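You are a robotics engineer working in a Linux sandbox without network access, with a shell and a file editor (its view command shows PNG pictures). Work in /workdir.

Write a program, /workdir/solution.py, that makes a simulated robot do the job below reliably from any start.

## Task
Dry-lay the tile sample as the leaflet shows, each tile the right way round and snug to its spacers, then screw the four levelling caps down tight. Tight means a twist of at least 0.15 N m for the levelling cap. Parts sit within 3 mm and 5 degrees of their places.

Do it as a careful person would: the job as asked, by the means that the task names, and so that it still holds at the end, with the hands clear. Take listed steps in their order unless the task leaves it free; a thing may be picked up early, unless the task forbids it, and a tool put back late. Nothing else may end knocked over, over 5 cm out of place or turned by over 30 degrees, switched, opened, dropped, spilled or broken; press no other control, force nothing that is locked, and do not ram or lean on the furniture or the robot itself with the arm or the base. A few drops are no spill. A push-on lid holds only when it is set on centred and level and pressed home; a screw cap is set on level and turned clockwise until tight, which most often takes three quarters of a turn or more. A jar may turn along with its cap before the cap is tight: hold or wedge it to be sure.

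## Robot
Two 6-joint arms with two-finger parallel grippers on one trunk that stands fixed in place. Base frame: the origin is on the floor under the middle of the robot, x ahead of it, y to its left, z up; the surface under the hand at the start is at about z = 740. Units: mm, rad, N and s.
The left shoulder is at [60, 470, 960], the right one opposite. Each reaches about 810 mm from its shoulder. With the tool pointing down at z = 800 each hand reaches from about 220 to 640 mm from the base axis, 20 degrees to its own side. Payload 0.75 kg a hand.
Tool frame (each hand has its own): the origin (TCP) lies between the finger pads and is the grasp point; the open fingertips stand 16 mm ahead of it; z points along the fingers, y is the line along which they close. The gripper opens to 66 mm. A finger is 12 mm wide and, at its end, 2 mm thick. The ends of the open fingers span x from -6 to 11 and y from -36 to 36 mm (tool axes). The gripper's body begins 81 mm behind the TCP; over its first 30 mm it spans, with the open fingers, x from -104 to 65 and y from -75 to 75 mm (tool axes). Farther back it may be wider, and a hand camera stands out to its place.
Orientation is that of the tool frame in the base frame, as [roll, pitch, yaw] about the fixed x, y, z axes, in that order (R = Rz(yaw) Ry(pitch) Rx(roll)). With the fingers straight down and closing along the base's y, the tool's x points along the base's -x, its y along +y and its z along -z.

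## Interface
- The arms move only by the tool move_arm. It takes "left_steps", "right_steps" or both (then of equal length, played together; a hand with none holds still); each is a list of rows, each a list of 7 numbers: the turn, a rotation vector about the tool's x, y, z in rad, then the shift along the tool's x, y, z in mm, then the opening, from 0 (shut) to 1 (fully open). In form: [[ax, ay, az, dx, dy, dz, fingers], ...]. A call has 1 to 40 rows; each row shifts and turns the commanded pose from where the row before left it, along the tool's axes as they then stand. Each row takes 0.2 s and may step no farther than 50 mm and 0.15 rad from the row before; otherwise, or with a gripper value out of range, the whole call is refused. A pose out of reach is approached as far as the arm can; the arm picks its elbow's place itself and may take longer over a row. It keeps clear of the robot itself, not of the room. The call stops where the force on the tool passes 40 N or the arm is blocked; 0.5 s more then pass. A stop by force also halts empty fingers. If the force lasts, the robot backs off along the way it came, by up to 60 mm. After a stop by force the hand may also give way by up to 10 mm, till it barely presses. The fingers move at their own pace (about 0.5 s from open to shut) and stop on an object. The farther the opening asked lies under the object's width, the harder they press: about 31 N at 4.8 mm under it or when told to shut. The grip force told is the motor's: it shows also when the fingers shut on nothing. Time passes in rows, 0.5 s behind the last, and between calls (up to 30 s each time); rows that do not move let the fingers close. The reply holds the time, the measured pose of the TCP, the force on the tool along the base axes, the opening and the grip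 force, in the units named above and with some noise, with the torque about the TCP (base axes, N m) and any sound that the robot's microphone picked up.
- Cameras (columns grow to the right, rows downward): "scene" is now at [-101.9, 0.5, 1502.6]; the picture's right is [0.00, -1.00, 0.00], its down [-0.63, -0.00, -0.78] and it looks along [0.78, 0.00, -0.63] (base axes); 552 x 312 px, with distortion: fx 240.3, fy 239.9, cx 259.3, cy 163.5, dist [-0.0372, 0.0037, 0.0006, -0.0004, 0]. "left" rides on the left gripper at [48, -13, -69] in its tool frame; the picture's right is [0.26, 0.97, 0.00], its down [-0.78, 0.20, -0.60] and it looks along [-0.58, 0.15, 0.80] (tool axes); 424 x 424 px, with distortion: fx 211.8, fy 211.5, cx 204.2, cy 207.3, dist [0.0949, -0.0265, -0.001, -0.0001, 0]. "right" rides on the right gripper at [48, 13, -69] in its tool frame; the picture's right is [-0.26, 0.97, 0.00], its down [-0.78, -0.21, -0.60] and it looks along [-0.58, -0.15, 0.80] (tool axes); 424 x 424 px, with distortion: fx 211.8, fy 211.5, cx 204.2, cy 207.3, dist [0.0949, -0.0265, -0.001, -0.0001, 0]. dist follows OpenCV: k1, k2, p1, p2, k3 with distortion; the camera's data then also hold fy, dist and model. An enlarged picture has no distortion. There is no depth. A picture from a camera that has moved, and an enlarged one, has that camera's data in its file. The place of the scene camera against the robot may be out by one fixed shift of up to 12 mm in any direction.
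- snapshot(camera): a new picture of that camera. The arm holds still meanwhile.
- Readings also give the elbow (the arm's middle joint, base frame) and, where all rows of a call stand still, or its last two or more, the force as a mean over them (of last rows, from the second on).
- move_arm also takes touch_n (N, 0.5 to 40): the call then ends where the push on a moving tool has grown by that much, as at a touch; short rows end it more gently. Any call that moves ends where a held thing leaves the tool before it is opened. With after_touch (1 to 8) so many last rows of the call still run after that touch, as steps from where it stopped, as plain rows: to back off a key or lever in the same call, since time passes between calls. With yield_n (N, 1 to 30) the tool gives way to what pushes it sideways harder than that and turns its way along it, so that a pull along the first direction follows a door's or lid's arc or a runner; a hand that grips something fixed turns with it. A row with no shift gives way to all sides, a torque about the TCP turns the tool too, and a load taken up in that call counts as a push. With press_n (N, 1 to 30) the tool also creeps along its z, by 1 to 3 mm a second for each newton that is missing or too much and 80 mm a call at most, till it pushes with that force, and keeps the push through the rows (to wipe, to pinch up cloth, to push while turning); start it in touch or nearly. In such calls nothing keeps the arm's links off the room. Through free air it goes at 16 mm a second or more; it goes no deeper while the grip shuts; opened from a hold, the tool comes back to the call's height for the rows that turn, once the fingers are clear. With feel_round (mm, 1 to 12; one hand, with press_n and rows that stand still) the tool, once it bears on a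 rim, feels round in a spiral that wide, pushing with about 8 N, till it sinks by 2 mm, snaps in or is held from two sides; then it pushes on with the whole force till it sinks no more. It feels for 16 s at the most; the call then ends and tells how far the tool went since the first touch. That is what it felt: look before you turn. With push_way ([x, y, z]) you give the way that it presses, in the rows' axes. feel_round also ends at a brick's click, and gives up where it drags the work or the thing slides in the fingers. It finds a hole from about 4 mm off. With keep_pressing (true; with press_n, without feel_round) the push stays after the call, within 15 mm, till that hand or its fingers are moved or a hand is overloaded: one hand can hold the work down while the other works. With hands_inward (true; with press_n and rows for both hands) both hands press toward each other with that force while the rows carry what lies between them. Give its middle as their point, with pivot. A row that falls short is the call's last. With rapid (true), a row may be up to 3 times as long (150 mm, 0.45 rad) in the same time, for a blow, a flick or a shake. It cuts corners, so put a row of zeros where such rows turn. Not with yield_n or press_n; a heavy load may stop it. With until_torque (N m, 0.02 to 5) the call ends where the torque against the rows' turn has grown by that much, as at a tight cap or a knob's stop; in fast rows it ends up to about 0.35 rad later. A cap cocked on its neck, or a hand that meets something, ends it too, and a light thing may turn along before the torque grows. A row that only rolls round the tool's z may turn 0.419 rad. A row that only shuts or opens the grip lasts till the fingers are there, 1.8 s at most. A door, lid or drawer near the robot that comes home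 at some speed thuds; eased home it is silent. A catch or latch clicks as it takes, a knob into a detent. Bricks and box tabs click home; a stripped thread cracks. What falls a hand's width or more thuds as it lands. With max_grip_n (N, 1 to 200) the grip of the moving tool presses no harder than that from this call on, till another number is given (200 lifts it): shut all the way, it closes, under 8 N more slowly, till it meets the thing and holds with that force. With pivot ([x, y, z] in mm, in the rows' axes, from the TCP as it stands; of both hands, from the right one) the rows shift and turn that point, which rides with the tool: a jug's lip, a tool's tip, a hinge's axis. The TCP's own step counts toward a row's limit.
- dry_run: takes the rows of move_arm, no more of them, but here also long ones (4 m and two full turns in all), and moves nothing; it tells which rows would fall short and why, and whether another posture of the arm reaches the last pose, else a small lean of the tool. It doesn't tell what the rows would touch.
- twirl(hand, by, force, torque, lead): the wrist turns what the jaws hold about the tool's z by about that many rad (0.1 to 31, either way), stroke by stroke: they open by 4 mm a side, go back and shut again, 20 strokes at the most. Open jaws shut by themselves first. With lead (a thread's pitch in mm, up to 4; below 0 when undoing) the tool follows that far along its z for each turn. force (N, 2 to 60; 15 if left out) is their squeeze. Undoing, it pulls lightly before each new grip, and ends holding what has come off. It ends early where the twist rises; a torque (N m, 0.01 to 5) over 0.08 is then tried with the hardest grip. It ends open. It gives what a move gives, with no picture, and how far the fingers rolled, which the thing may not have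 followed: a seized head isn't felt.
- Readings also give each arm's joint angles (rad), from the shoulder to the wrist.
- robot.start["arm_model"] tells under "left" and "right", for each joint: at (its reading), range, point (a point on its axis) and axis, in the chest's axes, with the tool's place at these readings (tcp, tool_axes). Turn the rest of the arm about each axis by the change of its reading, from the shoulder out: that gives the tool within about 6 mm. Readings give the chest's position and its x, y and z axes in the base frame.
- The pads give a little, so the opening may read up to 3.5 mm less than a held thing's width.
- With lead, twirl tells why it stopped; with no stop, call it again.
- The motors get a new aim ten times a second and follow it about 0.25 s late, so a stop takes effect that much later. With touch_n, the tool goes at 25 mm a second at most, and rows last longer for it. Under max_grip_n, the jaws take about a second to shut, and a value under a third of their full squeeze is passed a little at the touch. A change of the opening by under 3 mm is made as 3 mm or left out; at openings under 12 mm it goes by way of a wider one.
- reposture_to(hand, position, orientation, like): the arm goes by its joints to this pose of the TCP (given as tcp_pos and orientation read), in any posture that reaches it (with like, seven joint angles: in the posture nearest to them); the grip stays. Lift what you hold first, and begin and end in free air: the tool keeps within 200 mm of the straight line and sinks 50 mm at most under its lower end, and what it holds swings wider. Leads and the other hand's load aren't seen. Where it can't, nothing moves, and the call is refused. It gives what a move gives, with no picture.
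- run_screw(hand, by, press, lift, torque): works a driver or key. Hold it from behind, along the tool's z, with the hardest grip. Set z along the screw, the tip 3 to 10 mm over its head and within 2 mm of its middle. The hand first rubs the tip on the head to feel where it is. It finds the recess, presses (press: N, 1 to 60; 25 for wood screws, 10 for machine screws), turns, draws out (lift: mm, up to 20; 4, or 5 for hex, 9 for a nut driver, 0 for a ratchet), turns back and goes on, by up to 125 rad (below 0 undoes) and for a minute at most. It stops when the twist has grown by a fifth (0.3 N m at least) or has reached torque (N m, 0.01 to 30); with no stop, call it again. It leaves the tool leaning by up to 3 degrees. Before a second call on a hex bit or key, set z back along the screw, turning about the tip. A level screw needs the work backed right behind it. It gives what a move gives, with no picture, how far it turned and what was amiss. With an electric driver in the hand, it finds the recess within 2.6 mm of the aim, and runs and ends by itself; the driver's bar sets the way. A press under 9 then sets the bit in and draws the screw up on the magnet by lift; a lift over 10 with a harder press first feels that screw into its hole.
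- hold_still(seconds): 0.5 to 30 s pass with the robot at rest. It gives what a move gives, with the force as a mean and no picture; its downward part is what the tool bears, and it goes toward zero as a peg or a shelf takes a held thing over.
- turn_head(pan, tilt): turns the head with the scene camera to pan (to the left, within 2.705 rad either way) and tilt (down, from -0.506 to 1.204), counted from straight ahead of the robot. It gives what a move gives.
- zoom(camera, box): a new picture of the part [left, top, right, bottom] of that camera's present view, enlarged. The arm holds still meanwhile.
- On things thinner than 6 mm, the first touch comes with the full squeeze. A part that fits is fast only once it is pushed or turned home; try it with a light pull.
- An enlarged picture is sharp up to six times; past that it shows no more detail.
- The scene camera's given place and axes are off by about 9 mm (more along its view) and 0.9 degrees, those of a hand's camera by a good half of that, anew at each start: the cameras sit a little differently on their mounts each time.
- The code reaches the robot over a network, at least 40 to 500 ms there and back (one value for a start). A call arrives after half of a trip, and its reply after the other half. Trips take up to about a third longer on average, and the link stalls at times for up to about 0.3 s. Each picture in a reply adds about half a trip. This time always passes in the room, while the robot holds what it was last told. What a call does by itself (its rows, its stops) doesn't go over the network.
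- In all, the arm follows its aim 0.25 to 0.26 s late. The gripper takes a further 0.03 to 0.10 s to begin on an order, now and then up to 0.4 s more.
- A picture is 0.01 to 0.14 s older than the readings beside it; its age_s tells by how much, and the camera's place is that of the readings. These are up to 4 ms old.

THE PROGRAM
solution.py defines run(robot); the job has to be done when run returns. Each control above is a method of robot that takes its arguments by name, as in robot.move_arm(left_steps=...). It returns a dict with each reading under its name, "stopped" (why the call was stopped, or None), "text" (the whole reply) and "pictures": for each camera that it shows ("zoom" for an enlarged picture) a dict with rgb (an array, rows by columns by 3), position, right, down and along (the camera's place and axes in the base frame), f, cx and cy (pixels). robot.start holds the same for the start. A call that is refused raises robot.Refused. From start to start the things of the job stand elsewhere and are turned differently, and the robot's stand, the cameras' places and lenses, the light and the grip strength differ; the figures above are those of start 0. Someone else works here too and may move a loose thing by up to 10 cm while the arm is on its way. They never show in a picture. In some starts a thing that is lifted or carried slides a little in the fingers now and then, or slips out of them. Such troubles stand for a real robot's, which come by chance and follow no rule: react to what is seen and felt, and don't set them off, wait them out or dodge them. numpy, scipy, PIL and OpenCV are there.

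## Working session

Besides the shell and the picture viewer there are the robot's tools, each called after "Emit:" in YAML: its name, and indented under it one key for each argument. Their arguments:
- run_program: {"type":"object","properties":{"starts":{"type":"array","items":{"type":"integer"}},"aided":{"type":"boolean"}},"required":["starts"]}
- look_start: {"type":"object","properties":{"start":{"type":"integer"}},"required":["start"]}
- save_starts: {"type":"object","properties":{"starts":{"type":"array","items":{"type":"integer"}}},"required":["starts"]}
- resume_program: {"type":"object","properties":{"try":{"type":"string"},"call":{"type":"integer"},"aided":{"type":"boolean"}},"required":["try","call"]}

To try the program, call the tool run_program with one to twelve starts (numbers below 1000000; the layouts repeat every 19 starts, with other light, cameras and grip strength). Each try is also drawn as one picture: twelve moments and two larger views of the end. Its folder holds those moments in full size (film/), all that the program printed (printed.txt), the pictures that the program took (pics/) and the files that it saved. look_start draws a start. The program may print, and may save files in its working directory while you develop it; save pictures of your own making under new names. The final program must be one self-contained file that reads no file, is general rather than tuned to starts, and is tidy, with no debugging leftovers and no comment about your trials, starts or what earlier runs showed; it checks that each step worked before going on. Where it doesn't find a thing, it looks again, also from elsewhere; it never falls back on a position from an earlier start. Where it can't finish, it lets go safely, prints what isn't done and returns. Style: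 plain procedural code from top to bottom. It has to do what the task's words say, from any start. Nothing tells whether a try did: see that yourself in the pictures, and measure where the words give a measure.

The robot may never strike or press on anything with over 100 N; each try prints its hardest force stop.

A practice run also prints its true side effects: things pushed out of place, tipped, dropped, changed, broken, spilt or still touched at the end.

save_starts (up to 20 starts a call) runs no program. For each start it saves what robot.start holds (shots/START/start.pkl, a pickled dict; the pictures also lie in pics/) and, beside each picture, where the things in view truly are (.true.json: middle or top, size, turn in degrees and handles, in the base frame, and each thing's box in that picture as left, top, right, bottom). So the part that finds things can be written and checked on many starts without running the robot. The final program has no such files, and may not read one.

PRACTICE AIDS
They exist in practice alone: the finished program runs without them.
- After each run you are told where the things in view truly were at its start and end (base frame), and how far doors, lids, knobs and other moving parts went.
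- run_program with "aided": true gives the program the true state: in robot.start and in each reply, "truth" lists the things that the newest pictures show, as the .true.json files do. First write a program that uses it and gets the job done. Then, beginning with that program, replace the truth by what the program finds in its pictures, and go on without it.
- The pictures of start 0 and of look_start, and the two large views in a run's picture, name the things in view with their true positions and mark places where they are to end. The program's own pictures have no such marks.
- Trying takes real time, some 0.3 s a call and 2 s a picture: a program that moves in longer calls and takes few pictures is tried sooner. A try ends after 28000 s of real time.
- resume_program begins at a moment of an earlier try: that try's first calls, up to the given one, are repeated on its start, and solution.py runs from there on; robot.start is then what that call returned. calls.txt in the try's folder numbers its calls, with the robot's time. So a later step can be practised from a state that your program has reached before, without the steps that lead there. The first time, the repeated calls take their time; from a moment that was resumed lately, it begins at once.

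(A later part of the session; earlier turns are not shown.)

Emit:
run_program:
  starts: [5,24,10,29,19,20,21,22,23,25,26,27]
  aided: true

```text
start 5: the program ran to its end; ended at 333 s after 208 calls; force stops 0; side effects: none; picture: runs/039_start5/film.png
truly, at the start (base frame, mm): edge tile middle [435.0, 120.0, 748.0], turned -44.0 degrees; corner tile middle [512.0, 308.0, 748.0], turned -91.0 degrees; edge tile middle [404.0, -504.0, 748.0], turned 77.0 degrees; corner tile middle [390.0, -330.0, 748.0], turned 35.0 degrees; edge tile middle [426.0, 215.0, 748.0], turned -172.0 degrees; corner tile middle [554.0, 162.0, 748.0], turned -5.0 degrees; edge tile middle [537.0, -331.0, 748.0], turned 60.0 degrees; corner tile middle [510.0, -451.0, 748.0], turned -154.0 degrees; levelling cap middle [607.0, 334.0, 754.0], turned -64.0 degrees; levelling cap middle [558.0, 84.0, 754.0], turned -37.0 degrees; levelling cap middle [663.0, -248.0, 754.0], turned 63.0 degrees; levelling cap middle [729.0, -368.0, 754.0], turned -161.0 degrees
truly, at the end (base frame, mm): edge tile middle [641.0, -379.0, 748.0], turned -81.0 degrees; corner tile middle [512.0, 308.0, 748.0], turned -91.0 degrees; edge tile middle [404.0, -504.0, 748.0], turned 77.0 degrees; corner tile middle [521.0, -440.0, 748.0], turned 95.0 degrees; edge tile middle [426.0, 215.0, 748.0], turned -172.0 degrees; corner tile middle [554.0, 162.0, 748.0], turned -5.0 degrees; edge tile middle [551.0, -320.0, 748.0], turned 108.0 degrees; corner tile middle [598.0, -171.0, 760.0], turned -150.0 degrees; levelling cap middle [607.0, 334.0, 754.0], turned -64.0 degrees; levelling cap middle [558.0, 84.0, 754.0], turned -37.0 degrees; levelling cap middle [370.0, -199.0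, 754.0], turned -32.0 degrees; levelling cap middle [729.0, -368.0, 754.0], turned -161.0 degrees; leaflet middle [815.0, -16.0, 873.0], turned -90.0 degrees

start 24: the program ran to its end; ended at 397 s after 222 calls; force stops 0; side effects: none; picture: runs/039_start24/film.png
truly, at the start (base frame, mm): edge tile middle [435.0, 119.0, 748.0], turned -44.0 degrees; corner tile middle [512.0, 308.0, 748.0], turned -91.0 degrees; edge tile middle [404.0, -504.0, 748.0], turned 77.0 degrees; corner tile middle [389.0, -330.0, 748.0], turned 34.0 degrees; edge tile middle [426.0, 215.0, 748.0], turned -172.0 degrees; corner tile middle [555.0, 162.0, 748.0], turned -5.0 degrees; edge tile middle [537.0, -331.0, 748.0], turned 60.0 degrees; corner tile middle [509.0, -452.0, 748.0], turned -154.0 degrees; levelling cap middle [607.0, 334.0, 754.0], turned -64.0 degrees; levelling cap middle [558.0, 84.0, 754.0], turned -37.0 degrees; levelling cap middle [663.0, -248.0, 754.0], turned 63.0 degrees; levelling cap middle [729.0, -368.0, 754.0], turned -161.0 degrees
truly, at the end (base frame, mm): edge tile middle [640.0, -259.0, 748.0], turned -70.0 degrees; corner tile middle [512.0, 308.0, 748.0], turned -91.0 degrees; edge tile middle [401.0, -318.0, 748.0], turned 23.0 degrees; corner tile middle [580.0, -441.0, 748.0], turned 93.0 degrees; edge tile middle [426.0, 215.0, 748.0], turned -172.0 degrees; corner tile middle [555.0, 162.0, 748.0], turned -5.0 degrees; edge tile middle [537.0, -331.0, 748.0], turned 60.0 degrees; corner tile middle [462.0, -259.0, 748.0], turned -154.0 degrees; levelling cap middle [607.0, 334.0, 754.0], turned -64.0 degrees; levelling cap middle [558.0, 84.0, 754.0], turned -37.0 degrees; levelling cap middle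 [462.0, -379.0, 754.0], turned 9.0 degrees; levelling cap middle [729.0, -368.0, 754.0], turned -161.0 degrees

start 10: the program ran to its end; ended at 326 s after 168 calls; force stops 0; side effects: none; picture: runs/039_start10/film.png
truly, at the start (base frame, mm): edge tile middle [358.0, 186.0, 748.0], turned 146.0 degrees; corner tile middle [365.0, 330.0, 748.0], turned -38.0 degrees; edge tile middle [370.0, -387.0, 748.0], turned -30.0 degrees; corner tile middle [362.0, -235.0, 748.0], turned -108.0 degrees; edge tile middle [492.0, 328.0, 748.0], turned 78.0 degrees; corner tile middle [482.0, 198.0, 748.0], turned -108.0 degrees; edge tile middle [556.0, -254.0, 748.0], turned -111.0 degrees; corner tile middle [553.0, -380.0, 748.0], turned 130.0 degrees; levelling cap middle [611.0, 369.0, 754.0], turned 13.0 degrees; levelling cap middle [645.0, 209.0, 754.0], turned 16.0 degrees; levelling cap middle [635.0, -251.0, 754.0], turned 47.0 degrees; levelling cap middle [691.0, -322.0, 754.0], turned -20.0 degrees
truly, at the end (base frame, mm): edge tile middle [358.0, 186.0, 748.0], turned 146.0 degrees; corner tile middle [365.0, 330.0, 748.0], turned -38.0 degrees; edge tile middle [370.0, -387.0, 748.0], turned -30.0 degrees; corner tile middle [441.0, -240.0, 748.0], turned -151.0 degrees; edge tile middle [492.0, 328.0, 748.0], turned 78.0 degrees; corner tile middle [482.0, 198.0, 748.0], turned -108.0 degrees; edge tile middle [471.0, -390.0, 748.0], turned -171.0 degrees; corner tile middle [352.0, -238.0, 748.0], turned 127.0 degrees; levelling cap middle [611.0, 369.0, 754.0], turned 13.0 degrees; levelling cap middle [645.0, 209.0, 754.0], turned 16.0 degrees; levelling cap middle [322.0, -88.0, 754.0], turned -159.0 degrees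; levelling cap middle [691.0, -322.0, 754.0], turned -20.0 degrees

start 29: the program ran to its end; ended at 364 s after 199 calls; force stops 0; side effects: none; picture: runs/039_start29/film.png
truly, at the start (base frame, mm): edge tile middle [358.0, 186.0, 748.0], turned 146.0 degrees; corner tile middle [365.0, 330.0, 748.0], turned -38.0 degrees; edge tile middle [370.0, -387.0, 748.0], turned -30.0 degrees; corner tile middle [362.0, -235.0, 748.0], turned -108.0 degrees; edge tile middle [492.0, 328.0, 748.0], turned 78.0 degrees; corner tile middle [482.0, 198.0, 748.0], turned -108.0 degrees; edge tile middle [556.0, -254.0, 748.0], turned -111.0 degrees; corner tile middle [553.0, -380.0, 748.0], turned 130.0 degrees; levelling cap middle [611.0, 369.0, 754.0], turned 13.0 degrees; levelling cap middle [645.0, 209.0, 754.0], turned 16.0 degrees; levelling cap middle [635.0, -251.0, 754.0], turned 47.0 degrees; levelling cap middle [691.0, -322.0, 754.0], turned -20.0 degrees; leaflet middle [792.0, -56.0, 873.0], turned -89.0 degrees
truly, at the end (base frame, mm): edge tile middle [358.0, 186.0, 748.0], turned 146.0 degrees; corner tile middle [365.0, 330.0, 748.0], turned -38.0 degrees; edge tile middle [321.0, -208.0, 748.0], turned -43.0 degrees; corner tile middle [441.0, -240.0, 748.0], turned -147.0 degrees; edge tile middle [492.0, 328.0, 748.0], turned 78.0 degrees; corner tile middle [482.0, 198.0, 748.0], turned -108.0 degrees; edge tile middle [321.0, 121.0, 748.0], turned -113.0 degrees; corner tile middle [382.0, -299.0, 748.0], turned 120.0 degrees; levelling cap middle [611.0, 369.0, 754.0], turned 13.0 degrees; levelling cap middle [645.0, 209.0, 754.0], turned 16.0 degrees; levelling cap middle [323.0, -85.0, 754.0], turned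 -170.0 degrees; levelling cap middle [691.0, -322.0, 754.0], turned -20.0 degrees

start 19: the program ran to its end; ended at 64 s after 33 calls; force stops 0; side effects: none; picture: runs/039_start19/film.png
truly, at the start (base frame, mm): edge tile middle [435.0, 218.0, 748.0], turned 168.0 degrees; corner tile middle [401.0, 310.0, 748.0], turned 108.0 degrees; edge tile middle [408.0, -304.0, 748.0], turned 94.0 degrees; corner tile middle [421.0, -198.0, 748.0], turned 124.0 degrees; edge tile middle [672.0, 394.0, 748.0], turned -53.0 degrees; corner tile middle [533.0, 260.0, 748.0], turned -163.0 degrees; edge tile middle [546.0, -146.0, 748.0], turned 166.0 degrees; corner tile middle [488.0, -306.0, 748.0], turned 93.0 degrees; levelling cap middle [700.0, 286.0, 754.0], turned -130.0 degrees; levelling cap middle [625.0, 209.0, 754.0], turned 114.0 degrees; levelling cap middle [558.0, -285.0, 754.0], turned 114.0 degrees; levelling cap middle [657.0, -233.0, 754.0], turned -34.0 degrees
truly, at the end (base frame, mm): edge tile middle [435.0, 218.0, 748.0], turned 168.0 degrees; corner tile middle [401.0, 310.0, 748.0], turned 108.0 degrees; edge tile middle [408.0, -304.0, 748.0], turned 94.0 degrees; corner tile middle [421.0, -198.0, 748.0], turned 124.0 degrees; edge tile middle [672.0, 394.0, 748.0], turned -53.0 degrees; corner tile middle [533.0, 260.0, 748.0], turned -163.0 degrees; edge tile middle [546.0, -146.0, 748.0], turned 166.0 degrees; corner tile middle [488.0, -306.0, 748.0], turned 93.0 degrees; levelling cap middle [700.0, 286.0, 754.0], turned -130.0 degrees; levelling cap middle [625.0, 209.0, 754.0], turned 114.0 degrees; levelling cap middle [558.0, -285.0, 754.0], turned 114.0 degrees; levelling cap middle [657.0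, -233.0, 754.0], turned -34.0 degrees

start 20: the program ran to its end; ended at 173 s after 106 calls; force stops 0; side effects: none; picture: runs/039_start20/film.png
truly, at the start (base frame, mm): edge tile middle [418.0, 113.0, 748.0], turned 77.0 degrees; corner tile middle [394.0, 248.0, 748.0], turned 30.0 degrees; edge tile middle [423.0, -423.0, 748.0], turned 10.0 degrees; corner tile middle [372.0, -300.0, 748.0], turned -89.0 degrees; edge tile middle [518.0, 334.0, 748.0], turned -134.0 degrees; corner tile middle [531.0, 179.0, 748.0], turned -162.0 degrees; edge tile middle [485.0, -297.0, 748.0], turned -148.0 degrees; corner tile middle [529.0, -396.0, 748.0], turned 127.0 degrees; levelling cap middle [756.0, 247.0, 754.0], turned 89.0 degrees; levelling cap middle [601.0, 71.0, 754.0], turned 59.0 degrees; levelling cap middle [618.0, -231.0, 754.0], turned -63.0 degrees; levelling cap middle [641.0, -340.0, 754.0], turned -88.0 degrees
truly, at the end (base frame, mm): edge tile middle [599.0, -169.0, 760.0], turned 29.0 degrees; corner tile middle [394.0, 248.0, 748.0], turned 30.0 degrees; edge tile middle [423.0, -423.0, 748.0], turned 10.0 degrees; corner tile middle [372.0, -300.0, 748.0], turned -89.0 degrees; edge tile middle [518.0, 334.0, 748.0], turned -134.0 degrees; corner tile middle [531.0, 179.0, 748.0], turned -162.0 degrees; edge tile middle [485.0, -297.0, 748.0], turned -148.0 degrees; levelling cap middle [756.0, 247.0, 754.0], turned 89.0 degrees; levelling cap middle [601.0, 71.0, 754.0], turned 59.0 degrees; levelling cap middle [371.0, -19.0, 754.0], turned -106.0 degrees; levelling cap middle [641.0, -340.0, 754.0], turned -88.0 degrees; leaflet middle [800.0, -140.0, 873.0], turned -84.0 degrees

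start 21: the program ran to its end; ended at 67 s after 33 calls; force stops 0; side effects: none; picture: runs/039_start21/film.png
truly, at the start (base frame, mm): edge tile middle [441.0, 226.0, 748.0], turned -69.0 degrees; corner tile middle [430.0, 331.0, 748.0], turned 89.0 degrees; edge tile middle [391.0, -320.0, 748.0], turned -108.0 degrees; corner tile middle [422.0, -177.0, 748.0], turned -104.0 degrees; edge tile middle [539.0, 443.0, 748.0], turned 155.0 degrees; corner tile middle [557.0, 234.0, 748.0], turned -24.0 degrees; edge tile middle [567.0, -175.0, 748.0], turned -180.0 degrees; corner tile middle [525.0, -345.0, 748.0], turned -53.0 degrees; levelling cap middle [548.0, 351.0, 754.0], turned -60.0 degrees; levelling cap middle [647.0, 209.0, 754.0], turned 35.0 degrees; levelling cap middle [702.0, -241.0, 754.0], turned -179.0 degrees; levelling cap middle [663.0, -306.0, 754.0], turned -39.0 degrees
truly, at the end (base frame, mm): edge tile middle [441.0, 226.0, 748.0], turned -69.0 degrees; corner tile middle [430.0, 331.0, 748.0], turned 89.0 degrees; edge tile middle [391.0, -320.0, 748.0], turned -108.0 degrees; corner tile middle [422.0, -177.0, 748.0], turned -104.0 degrees; edge tile middle [539.0, 443.0, 748.0], turned 155.0 degrees; corner tile middle [557.0, 234.0, 748.0], turned -24.0 degrees; edge tile middle [567.0, -175.0, 748.0], turned -180.0 degrees; corner tile middle [525.0, -345.0, 748.0], turned -53.0 degrees; levelling cap middle [548.0, 351.0, 754.0], turned -60.0 degrees; levelling cap middle [647.0, 209.0, 754.0], turned 35.0 degrees; levelling cap middle [702.0, -241.0, 754.0], turned -179.0 degrees; levelling cap middle [663.0, -306.0, 754.0], turned -39.0 degrees

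start 22: the program ran to its end; ended at 80 s after 36 calls; force stops 0; side effects: none; picture: runs/039_start22/film.png
truly, at the start (base frame, mm): edge tile middle [434.0, 231.0, 748.0], turned -165.0 degrees; corner tile middle [446.0, 326.0, 748.0], turned -61.0 degrees; edge tile middle [472.0, -257.0, 748.0], turned 176.0 degrees; corner tile middle [398.0, -138.0, 748.0], turned -132.0 degrees; edge tile middle [600.0, 365.0, 748.0], turned 153.0 degrees; corner tile middle [541.0, 241.0, 748.0], turned -35.0 degrees; edge tile middle [581.0, -196.0, 748.0], turned 142.0 degrees; corner tile middle [599.0, -387.0, 748.0], turned -107.0 degrees; levelling cap middle [711.0, 338.0, 754.0], turned 175.0 degrees; levelling cap middle [643.0, 198.0, 754.0], turned -157.0 degrees; levelling cap middle [691.0, -134.0, 754.0], turned -105.0 degrees; levelling cap middle [677.0, -255.0, 754.0], turned 145.0 degrees
truly, at the end (base frame, mm): edge tile middle [434.0, 231.0, 748.0], turned -165.0 degrees; corner tile middle [446.0, 326.0, 748.0], turned -61.0 degrees; edge tile middle [472.0, -257.0, 748.0], turned 176.0 degrees; corner tile middle [398.0, -138.0, 748.0], turned -132.0 degrees; edge tile middle [600.0, 365.0, 748.0], turned 153.0 degrees; corner tile middle [541.0, 241.0, 748.0], turned -35.0 degrees; edge tile middle [581.0, -196.0, 748.0], turned 142.0 degrees; corner tile middle [599.0, -387.0, 748.0], turned -107.0 degrees; levelling cap middle [711.0, 338.0, 754.0], turned 175.0 degrees; levelling cap middle [643.0, 198.0, 754.0], turned -157.0 degrees; levelling cap middle [691.0, -134.0, 754.0], turned -105.0 degrees; levelling cap middle [677.0, -255.0, 754.0], turned 145.0 degrees

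start 23: the program ran to its end; ended at 68 s after 33 calls; force stops 0; side effects: none; picture: runs/039_start23/film.png
truly, at the start (base frame, mm): edge tile middle [371.0, 174.0, 748.0], turned 126.0 degrees; corner tile middle [416.0, 321.0, 748.0], turned -85.0 degrees; edge tile middle [491.0, -377.0, 748.0], turned -41.0 degrees; corner tile middle [376.0, -140.0, 748.0], turned -84.0 degrees; edge tile middle [506.0, 405.0, 748.0], turned 77.0 degrees; corner tile middle [540.0, 250.0, 748.0], turned 178.0 degrees; edge tile middle [469.0, -182.0, 748.0], turned 51.0 degrees; corner tile middle [590.0, -253.0, 748.0], turned -11.0 degrees; levelling cap middle [580.0, 371.0, 754.0], turned -169.0 degrees; levelling cap middle [689.0, 202.0, 754.0], turned 85.0 degrees; levelling cap middle [693.0, -229.0, 754.0], turned -96.0 degrees; levelling cap middle [682.0, -351.0, 754.0], turned 141.0 degrees
truly, at the end (base frame, mm): edge tile middle [371.0, 174.0, 748.0], turned 126.0 degrees; corner tile middle [416.0, 321.0, 748.0], turned -85.0 degrees; edge tile middle [491.0, -377.0, 748.0], turned -41.0 degrees; corner tile middle [376.0, -140.0, 748.0], turned -84.0 degrees; edge tile middle [506.0, 405.0, 748.0], turned 77.0 degrees; corner tile middle [540.0, 250.0, 748.0], turned 178.0 degrees; edge tile middle [469.0, -182.0, 748.0], turned 51.0 degrees; corner tile middle [590.0, -253.0, 748.0], turned -11.0 degrees; levelling cap middle [580.0, 371.0, 754.0], turned -169.0 degrees; levelling cap middle [689.0, 202.0, 754.0], turned 85.0 degrees; levelling cap middle [693.0, -229.0, 754.0], turned -96.0 degrees; levelling cap middle [682.0, -351.0, 754.0], turned 141.0 degrees

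start 25: the program ran to its end; ended at 324 s after 191 calls; force stops 0; side effects: none; picture: runs/039_start25/film.png
truly, at the start (base frame, mm): edge tile middle [362.0, 140.0, 748.0], turned 0.0 degrees; corner tile middle [367.0, 355.0, 748.0], turned 149.0 degrees; edge tile middle [280.0, -300.0, 748.0], turned -126.0 degrees; corner tile middle [305.0, -212.0, 748.0], turned -97.0 degrees; edge tile middle [465.0, 259.0, 748.0], turned 119.0 degrees; corner tile middle [475.0, 170.0, 748.0], turned -170.0 degrees; edge tile middle [399.0, -244.0, 748.0], turned 118.0 degrees; corner tile middle [405.0, -386.0, 748.0], turned -8.0 degrees; levelling cap middle [572.0, 348.0, 754.0], turned -93.0 degrees; levelling cap middle [570.0, 272.0, 754.0], turned 170.0 degrees; levelling cap middle [520.0, -191.0, 754.0], turned -116.0 degrees; levelling cap middle [539.0, -252.0, 754.0], turned -96.0 degrees
truly, at the end (base frame, mm): edge tile middle [362.0, 140.0, 748.0], turned 0.0 degrees; corner tile middle [367.0, 355.0, 748.0], turned 149.0 degrees; edge tile middle [280.0, -300.0, 748.0], turned -126.0 degrees; corner tile middle [300.0, -208.0, 748.0], turned -43.0 degrees; edge tile middle [465.0, 259.0, 748.0], turned 119.0 degrees; corner tile middle [475.0, 170.0, 748.0], turned -170.0 degrees; edge tile middle [399.0, -244.0, 748.0], turned 118.0 degrees; corner tile middle [502.0, -120.0, 760.0], turned 37.0 degrees; levelling cap middle [572.0, 348.0, 754.0], turned -93.0 degrees; levelling cap middle [570.0, 272.0, 754.0], turned 170.0 degrees; levelling cap middle [511.0, -392.0, 754.0], turned -97.0 degrees; levelling cap middle [539.0, -252.0, 754.0], turned -96.0 degrees; leaflet middle [757.0, -24.0, 873.0], turned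 -82.0 degrees

start 26: the program ran to its end; ended at 371 s after 208 calls; force stops 0; side effects: none; picture: runs/039_start26/film.png
truly, at the start (base frame, mm): edge tile middle [368.0, 139.0, 748.0], turned -114.0 degrees; corner tile middle [400.0, 303.0, 748.0], turned 13.0 degrees; edge tile middle [375.0, -381.0, 748.0], turned -158.0 degrees; corner tile middle [372.0, -196.0, 748.0], turned 177.0 degrees; edge tile middle [568.0, 351.0, 748.0], turned -150.0 degrees; corner tile middle [539.0, 162.0, 748.0], turned -178.0 degrees; edge tile middle [510.0, -211.0, 748.0], turned -94.0 degrees; corner tile middle [479.0, -375.0, 748.0], turned -48.0 degrees; levelling cap middle [603.0, 276.0, 754.0], turned 172.0 degrees; levelling cap middle [642.0, 174.0, 754.0], turned -117.0 degrees; levelling cap middle [610.0, -242.0, 754.0], turned 82.0 degrees; levelling cap middle [598.0, -330.0, 754.0], turned 47.0 degrees
truly, at the end (base frame, mm): edge tile middle [368.0, 139.0, 748.0], turned -114.0 degrees; corner tile middle [400.0, 303.0, 748.0], turned 13.0 degrees; edge tile middle [562.0, -209.0, 748.0], turned -62.0 degrees; corner tile middle [550.0, -121.0, 760.0], turned 126.0 degrees; edge tile middle [568.0, 351.0, 748.0], turned -150.0 degrees; corner tile middle [539.0, 162.0, 748.0], turned -178.0 degrees; edge tile middle [322.0, -390.0, 748.0], turned -71.0 degrees; corner tile middle [479.0, -375.0, 748.0], turned -48.0 degrees; levelling cap middle [603.0, 276.0, 754.0], turned 172.0 degrees; levelling cap middle [642.0, 174.0, 754.0], turned -117.0 degrees; levelling cap middle [383.0, -391.0, 754.0], turned 59.0 degrees; levelling cap middle [320.0, -89.0, 754.0], turned 43.0 degrees

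start 27: the program ran to its end; ended at 337 s after 209 calls; force stops 0; side effects: none; picture: runs/039_start27/film.png
truly, at the start (base frame, mm): edge tile middle [363.0, 166.0, 748.0], turned 59.0 degrees; corner tile middle [391.0, 360.0, 748.0], turned 89.0 degrees; edge tile middle [389.0, -340.0, 748.0], turned 32.0 degrees; corner tile middle [353.0, -237.0, 748.0], turned -139.0 degrees; edge tile middle [556.0, 355.0, 748.0], turned 94.0 degrees; corner tile middle [495.0, 227.0, 748.0], turned 40.0 degrees; edge tile middle [487.0, -210.0, 748.0], turned 101.0 degrees; corner tile middle [460.0, -453.0, 748.0], turned 74.0 degrees; levelling cap middle [616.0, 205.0, 754.0], turned -111.0 degrees; levelling cap middle [642.0, 114.0, 754.0], turned -174.0 degrees; levelling cap middle [595.0, -221.0, 754.0], turned -83.0 degrees; levelling cap middle [733.0, -289.0, 754.0], turned 21.0 degrees
truly, at the end (base frame, mm): edge tile middle [363.0, 166.0, 748.0], turned 59.0 degrees; corner tile middle [391.0, 360.0, 748.0], turned 89.0 degrees; edge tile middle [389.0, -340.0, 748.0], turned 32.0 degrees; corner tile middle [319.0, -390.0, 748.0], turned -162.0 degrees; edge tile middle [556.0, 355.0, 748.0], turned 94.0 degrees; corner tile middle [495.0, 227.0, 748.0], turned 40.0 degrees; edge tile middle [320.0, -178.0, 748.0], turned 138.0 degrees; corner tile middle [380.0, -240.0, 748.0], turned 127.0 degrees; levelling cap middle [616.0, 205.0, 754.0], turned -111.0 degrees; levelling cap middle [642.0, 114.0, 754.0], turned -174.0 degrees; levelling cap middle [320.0, 32.0, 754.0], turned 59.0 degrees; levelling cap middle [733.0, -289.0, 754.0], turned 21.0 degrees
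```

```bash
cd /workdir && for d in runs/039*; do echo -n "$d: "; grep -E "RES|Error" $d/printed.txt | sed 's/RES //; s/ok //; s/ slide//; s/the right arm was stopped: //; s/; the commanded pose is now the measured one//' | tr '\n' ';'; echo; done
```

```text
runs/039_start10: corner 0.5 0.5;drag 2.1/5.7 -2.9/-8.1 6.7/7.4 -5.9/-6.3 5.2/7.7 -5.4/-7.9;cap 0.9 0.5;corner 0.1 0.4;trouble cap the cap is no longer where it was seen t 232.7 tip [ 322.99 -100.65  794.93];truth [] 11;edge 0.5 0.2;none;no goal;none;corner 0.4 0.6;
runs/039_start19: no goal;no goal;no goal;no goal;no goal;no goal;no goal;no goal;no goal;
runs/039_start20: no goal;no goal;no goal;no goal;no goal;no goal;edge 0.5 0.2;drag 6.0/6.3 -8.0/-8.1 8.7/8.7 -9.6/-9.6 8.6/8.7 -8.8/-8.8;cap 0.4 0.8;no goal;
runs/039_start21: no goal;no goal;no goal;no goal;no goal;no goal;no goal;no goal;no goal;
runs/039_start22: no goal;no goal;no goal;no goal;no goal;no goal;no goal;no goal;no goal;
runs/039_start23: no goal;no goal;no goal;no goal;no goal;no goal;no goal;no goal;no goal;
runs/039_start24: corner 0.6 0.8;drag 6.0/5.7 -8.7/-8.5 8.2/7.8 -9.0/-8.6 10.0/9.8 -6.9/-7.0;cap 1.0 0.5;edge 1.2 0.7;cap 1.0 0.9;corner 4.9 1.0;cap 0.9 0.9;corner 0.6 0.6;cap 1.2 0.6;edge 1.3 0.6;
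runs/039_start25: corner 0.7 1.1;drag 8.9/9.3 -9.7/-9.8 9.2/9.0 -7.8/-7.5 8.0/8.3 -8.9/-9.3;trouble cap the cap is no longer where it was seen t 142.4 tip [ 531.15 -190.74  798.03];truth [] 12;no goal;cap 0.5 0.8;corner 0.4 0.7;cap 1.2 0.6;corner 0.3 0.8;cap 1.0 0.9;no goal;
runs/039_start26: corner 0.3 0.9;drag 6.2/6.5 -7.6/-7.3 7.7/7.4 -8.3/-8.5 8.0/8.1 -8.0/-7.8;cap 1.3 0.6;edge 0.9 0.6;cap 1.2 0.8;edge 0.4 0.6;cap 1.4 1.1;edge 1.3 0.8;cap 3.2 1.1;edge 0.9 0.6;
runs/039_start27: corner 0.5 0.9;drag 6.3/6.6 -9.2/-9.0 8.2/7.4 -7.8/-7.5 9.0/8.8 -8.3/-8.3;cap 0.6 0.8;no goal;cap 1.0 0.9;corner 0.6 1.0;cap 0.6 0.8;corner 0.6 0.8;trouble cap the cap is no longer where it was seen t 293.9 tip [321.27  45.43 796.55];truth [] 11;edge 0.7 0.2;
runs/039_start29: corner 0.5 0.5;drag 6.9/6.8 -9.0/-9.0 7.7/7.8 -7.5/-7.5 7.6/7.2 -7.1/-7.1;cap 1.1 0.5;corner 0.5 0.3;trouble cap the fingers missed the cap t 222.6 tip [314.89 -74.31 745.77];truth [] 12;edge 0.5 0.2;trouble cap the cap is no longer where it was seen t 281.7 tip [317.1  -72.4  795.77];truth [] 11;corner 0.3 0.8;none;edge 2.1 1.6;
runs/039_start5: corner 0.4 0.8;drag 0.5/6.5 -1.1/-9.0 5.9/8.0 -6.2/-8.2 3.4/8.5 -5.1/-8.2;cap 0.4 0.3;corner 0.6 0.9;cap 0.6 0.8;edge 0.9 0.3;cap 1.0 0.9;edge 0.3 0.6;cap 1.3 1.2;edge 3.6 4.4;
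```

```bash
cd /workdir; cat dev/mont.py | head -20; for r in 10 27 29; do echo == $r; grep -n -B7 -A6 "RES trouble" runs/039_start$r/printed.txt | cut -c1-160 | head -32; done; cat dev/picat.py
```

```text
import sys
from PIL import Image
def mont(ims,cols,out,scale=1):
    ims=[Image.open(i) if isinstance(i,str) else (i if isinstance(i,Image.Image) else Image.fromarray(i)) for i in ims]
    if scale!=1: ims=[i.resize((int(i.width*scale),int(i.height*scale)),Image.LANCZOS) for i in ims]
    w=max(i.width for i in ims);h=max(i.height for i in ims)
    m=Image.new('RGB',(w*cols,h*((len(ims)+cols-1)//cols)))
    for k,x in enumerate(ims): m.paste(x,(k%cols*w,k//cols*h))
    m.save(out)
if __name__=='__main__': mont(sys.argv[3:],int(sys.argv[1]),'/workdir/t.png',float(sys.argv[2]))
== 10
77-  measure corner share 0.97 [ 0.05 -0.11  0.07 -0.37  0.14  0.11]
78-  settled 0 [-1.11 -0.22 -2.05] [ 0.12  0.11 -0.08]
79-  settled 0 [-1.43 -0.41 -2.41] [-0.19  0.07 -0.04]
80-  go right [ 443.95 -252.83  771.15] miss [-0.47 -0.63 -0.47]
81-RES ok corner slide 0.1 0.4
82-  travel right [ 321.64 -102.44  795.02] miss [-1.35 -1.79  0.1 ] rows 12
83-  measure cap share 0.38 [ 1.85 -0.93 -2.51 -0.8  -1.91 -0.  ]
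84:RES trouble cap the cap is no longer where it was seen t 232.7 tip [ 322.99 -100.65  794.93]
85-  go right [ 323.86 -100.69  830.12] miss [ 0.52 -0.23  0.85]
86-  travel right [ 305.6 -470.   945. ] miss [-1.58 -0.72 -1.42] rows 19
87-  park lag [-0.18 -0.76 -0.13 -0.11  0.21  0.26]
88-  head board share 0.93 [ 0.    0.03 -0.06 -0.   -0.   -0.  ]
89-survey EEEEKKKCCCC min share 1.00
90-RES truth [] 11
== 27
119-  measure corner share 0.94 [ 0.34  0.52 -0.08  0.33  0.63 -0.35]
120-  settled 3 [0.18 0.49 0.82] [ 0.29  0.01 -0.2 ]
121-  settled 0 [ 0.02  0.28 -2.19] [ 0.11  0.02 -0.07]
122-  go right [ 386.1  -227.78  770.1 ] miss [-1.54 -1.83 -2.98]
123-RES ok corner slide 0.6 0.8
124-  travel right [322.05  44.11 795.02] miss [ 0.78 -1.31 -1.53] rows 15
125-  measure cap share 0.38 [-4.27  1.29  4.26 -3.38 -9.81  0.  ]
126:RES trouble cap the cap is no longer where it was seen t 293.9 tip [321.27  45.43 796.55]
127-  go right [321.16  46.77 831.54] miss [ 0.48 -1.01 -0.36]
128-  travel right [ 305.6 -470.   945. ] miss [-0.78 -1.72 -1.85] rows 25
129-  park lag [-0.79 -0.77 -0.   -0.01 -0.21 -0.58]
130-  head board share 0.93 [ 0.06 -0.02 -0.09 -0.    0.03 -0.01]
131-survey EEEEKKKCCCC min share 1.00
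132-RES truth [] 11
== 29
81-RES ok corner slide 0.5 0.3
82-  travel right [315.09 -75.76 795.02] miss [-1.89  0.44  0.84] rows 12
83-  measure cap share 0.44 [ 1.98 -0.37 -2.79 -0.14 -2.11  0.  ]
84-  go right [316.47 -74.3  777.23] miss [-2.48 -1.43 -1.04]
85-  settled 1 [0.15 0.32 0.47] [ 0.25 -0.53  0.16]
86-  go right [316.47 -74.3  747.23] miss [-1.32 -0.9  -0.44]
87-  settled 1 [ 1.3  -0.3   0.96] [-0.11 -0.27 -0.04]
88:RES trouble cap the fingers missed the cap t 222.6 tip [314.89 -74.31 745.77]
89-  go right [314.76 -73.91 780.85] miss [ 0.45 -0.8   0.12]
90-  travel right [ 305.6 -470.   945. ] miss [-0.1  -0.19 -1.57] rows 20
91-  park lag [-0.31 -0.49 -0.36 -0.13  0.13 -0.06]
92-  head board share 0.93 [-0.01 -0.01  0.09  0.01  0.01 -0.01]
93-survey EEEEKKKKCCCC min share 1.00
94-RES truth [] 12
--
104-  measure edge share 1.00 [ 0.1  -0.47  0.19  0.11 -0.14  0.07]
105-  settled 2 [-0.03  0.32 -0.14] [-0.05  0.14 -0.02]
106-  settled 0 [-1.23 -1.41 -1.87] [ 0.04  0.06 -0.18]
107-  go right [ 314.76 -196.11  769.3 ] miss [-1.32 -2.94 -1.04]
108-RES ok edge slide 0.5 0.2
109-  travel right [316.29 -72.14 795.02] miss [-0.81  0.26 -0.74] rows 9
110-  measure cap share 0.41 [ 1.95 -0.64 -3.23 -0.36 -1.92 -0.  ]
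111:RES trouble cap the cap is no longer where it was seen t 281.7 tip [317.1  -72.4  795.77]
112-  go right [318.   -72.37 831.06] miss [ 0.31 -0.48  0.75]
113-  travel right [ 305.6 -470.   945. ] miss [-3.34 -1.13  0.46] rows 20
114-  park lag [-0.4  -1.18 -0.15 -0.02  0.71 -0.08]
115-  head board share 0.93 [ 0.   -0.01  0.08  0.    0.01 -0.01]
116-survey EEEEKKKCCCC min share 1.00
117-RES truth [] 11
import sys,glob,os,re
def picmap(run):
    d=glob.glob('/workdir/runs/'+run+'*')[0]
    calls=[(int(l.split()[0]),float(l.split()[1])) for l in open(d+'/calls.txt') if l.split()[-1] in('snapshot','zoom')]
    pics=sorted([p for p in glob.glob(d+'/pics/*.png') if not os.path.basename(p).startswith('000_')],key=lambda p:int(os.path.basename(p).split('_')[0]))
    return [(c,t,p) for (c,t),p in zip(calls,pics)]
if __name__=='__main__':
    m=picmap(sys.argv[1])
    for a in sys.argv[2:]:
        if a.startswith('t'): print(min(m,key=lambda x:abs(x[1]-float(a[1:])))[2])
        else: print(min(m,key=lambda x:abs(x[0]-int(a)))[2])
```

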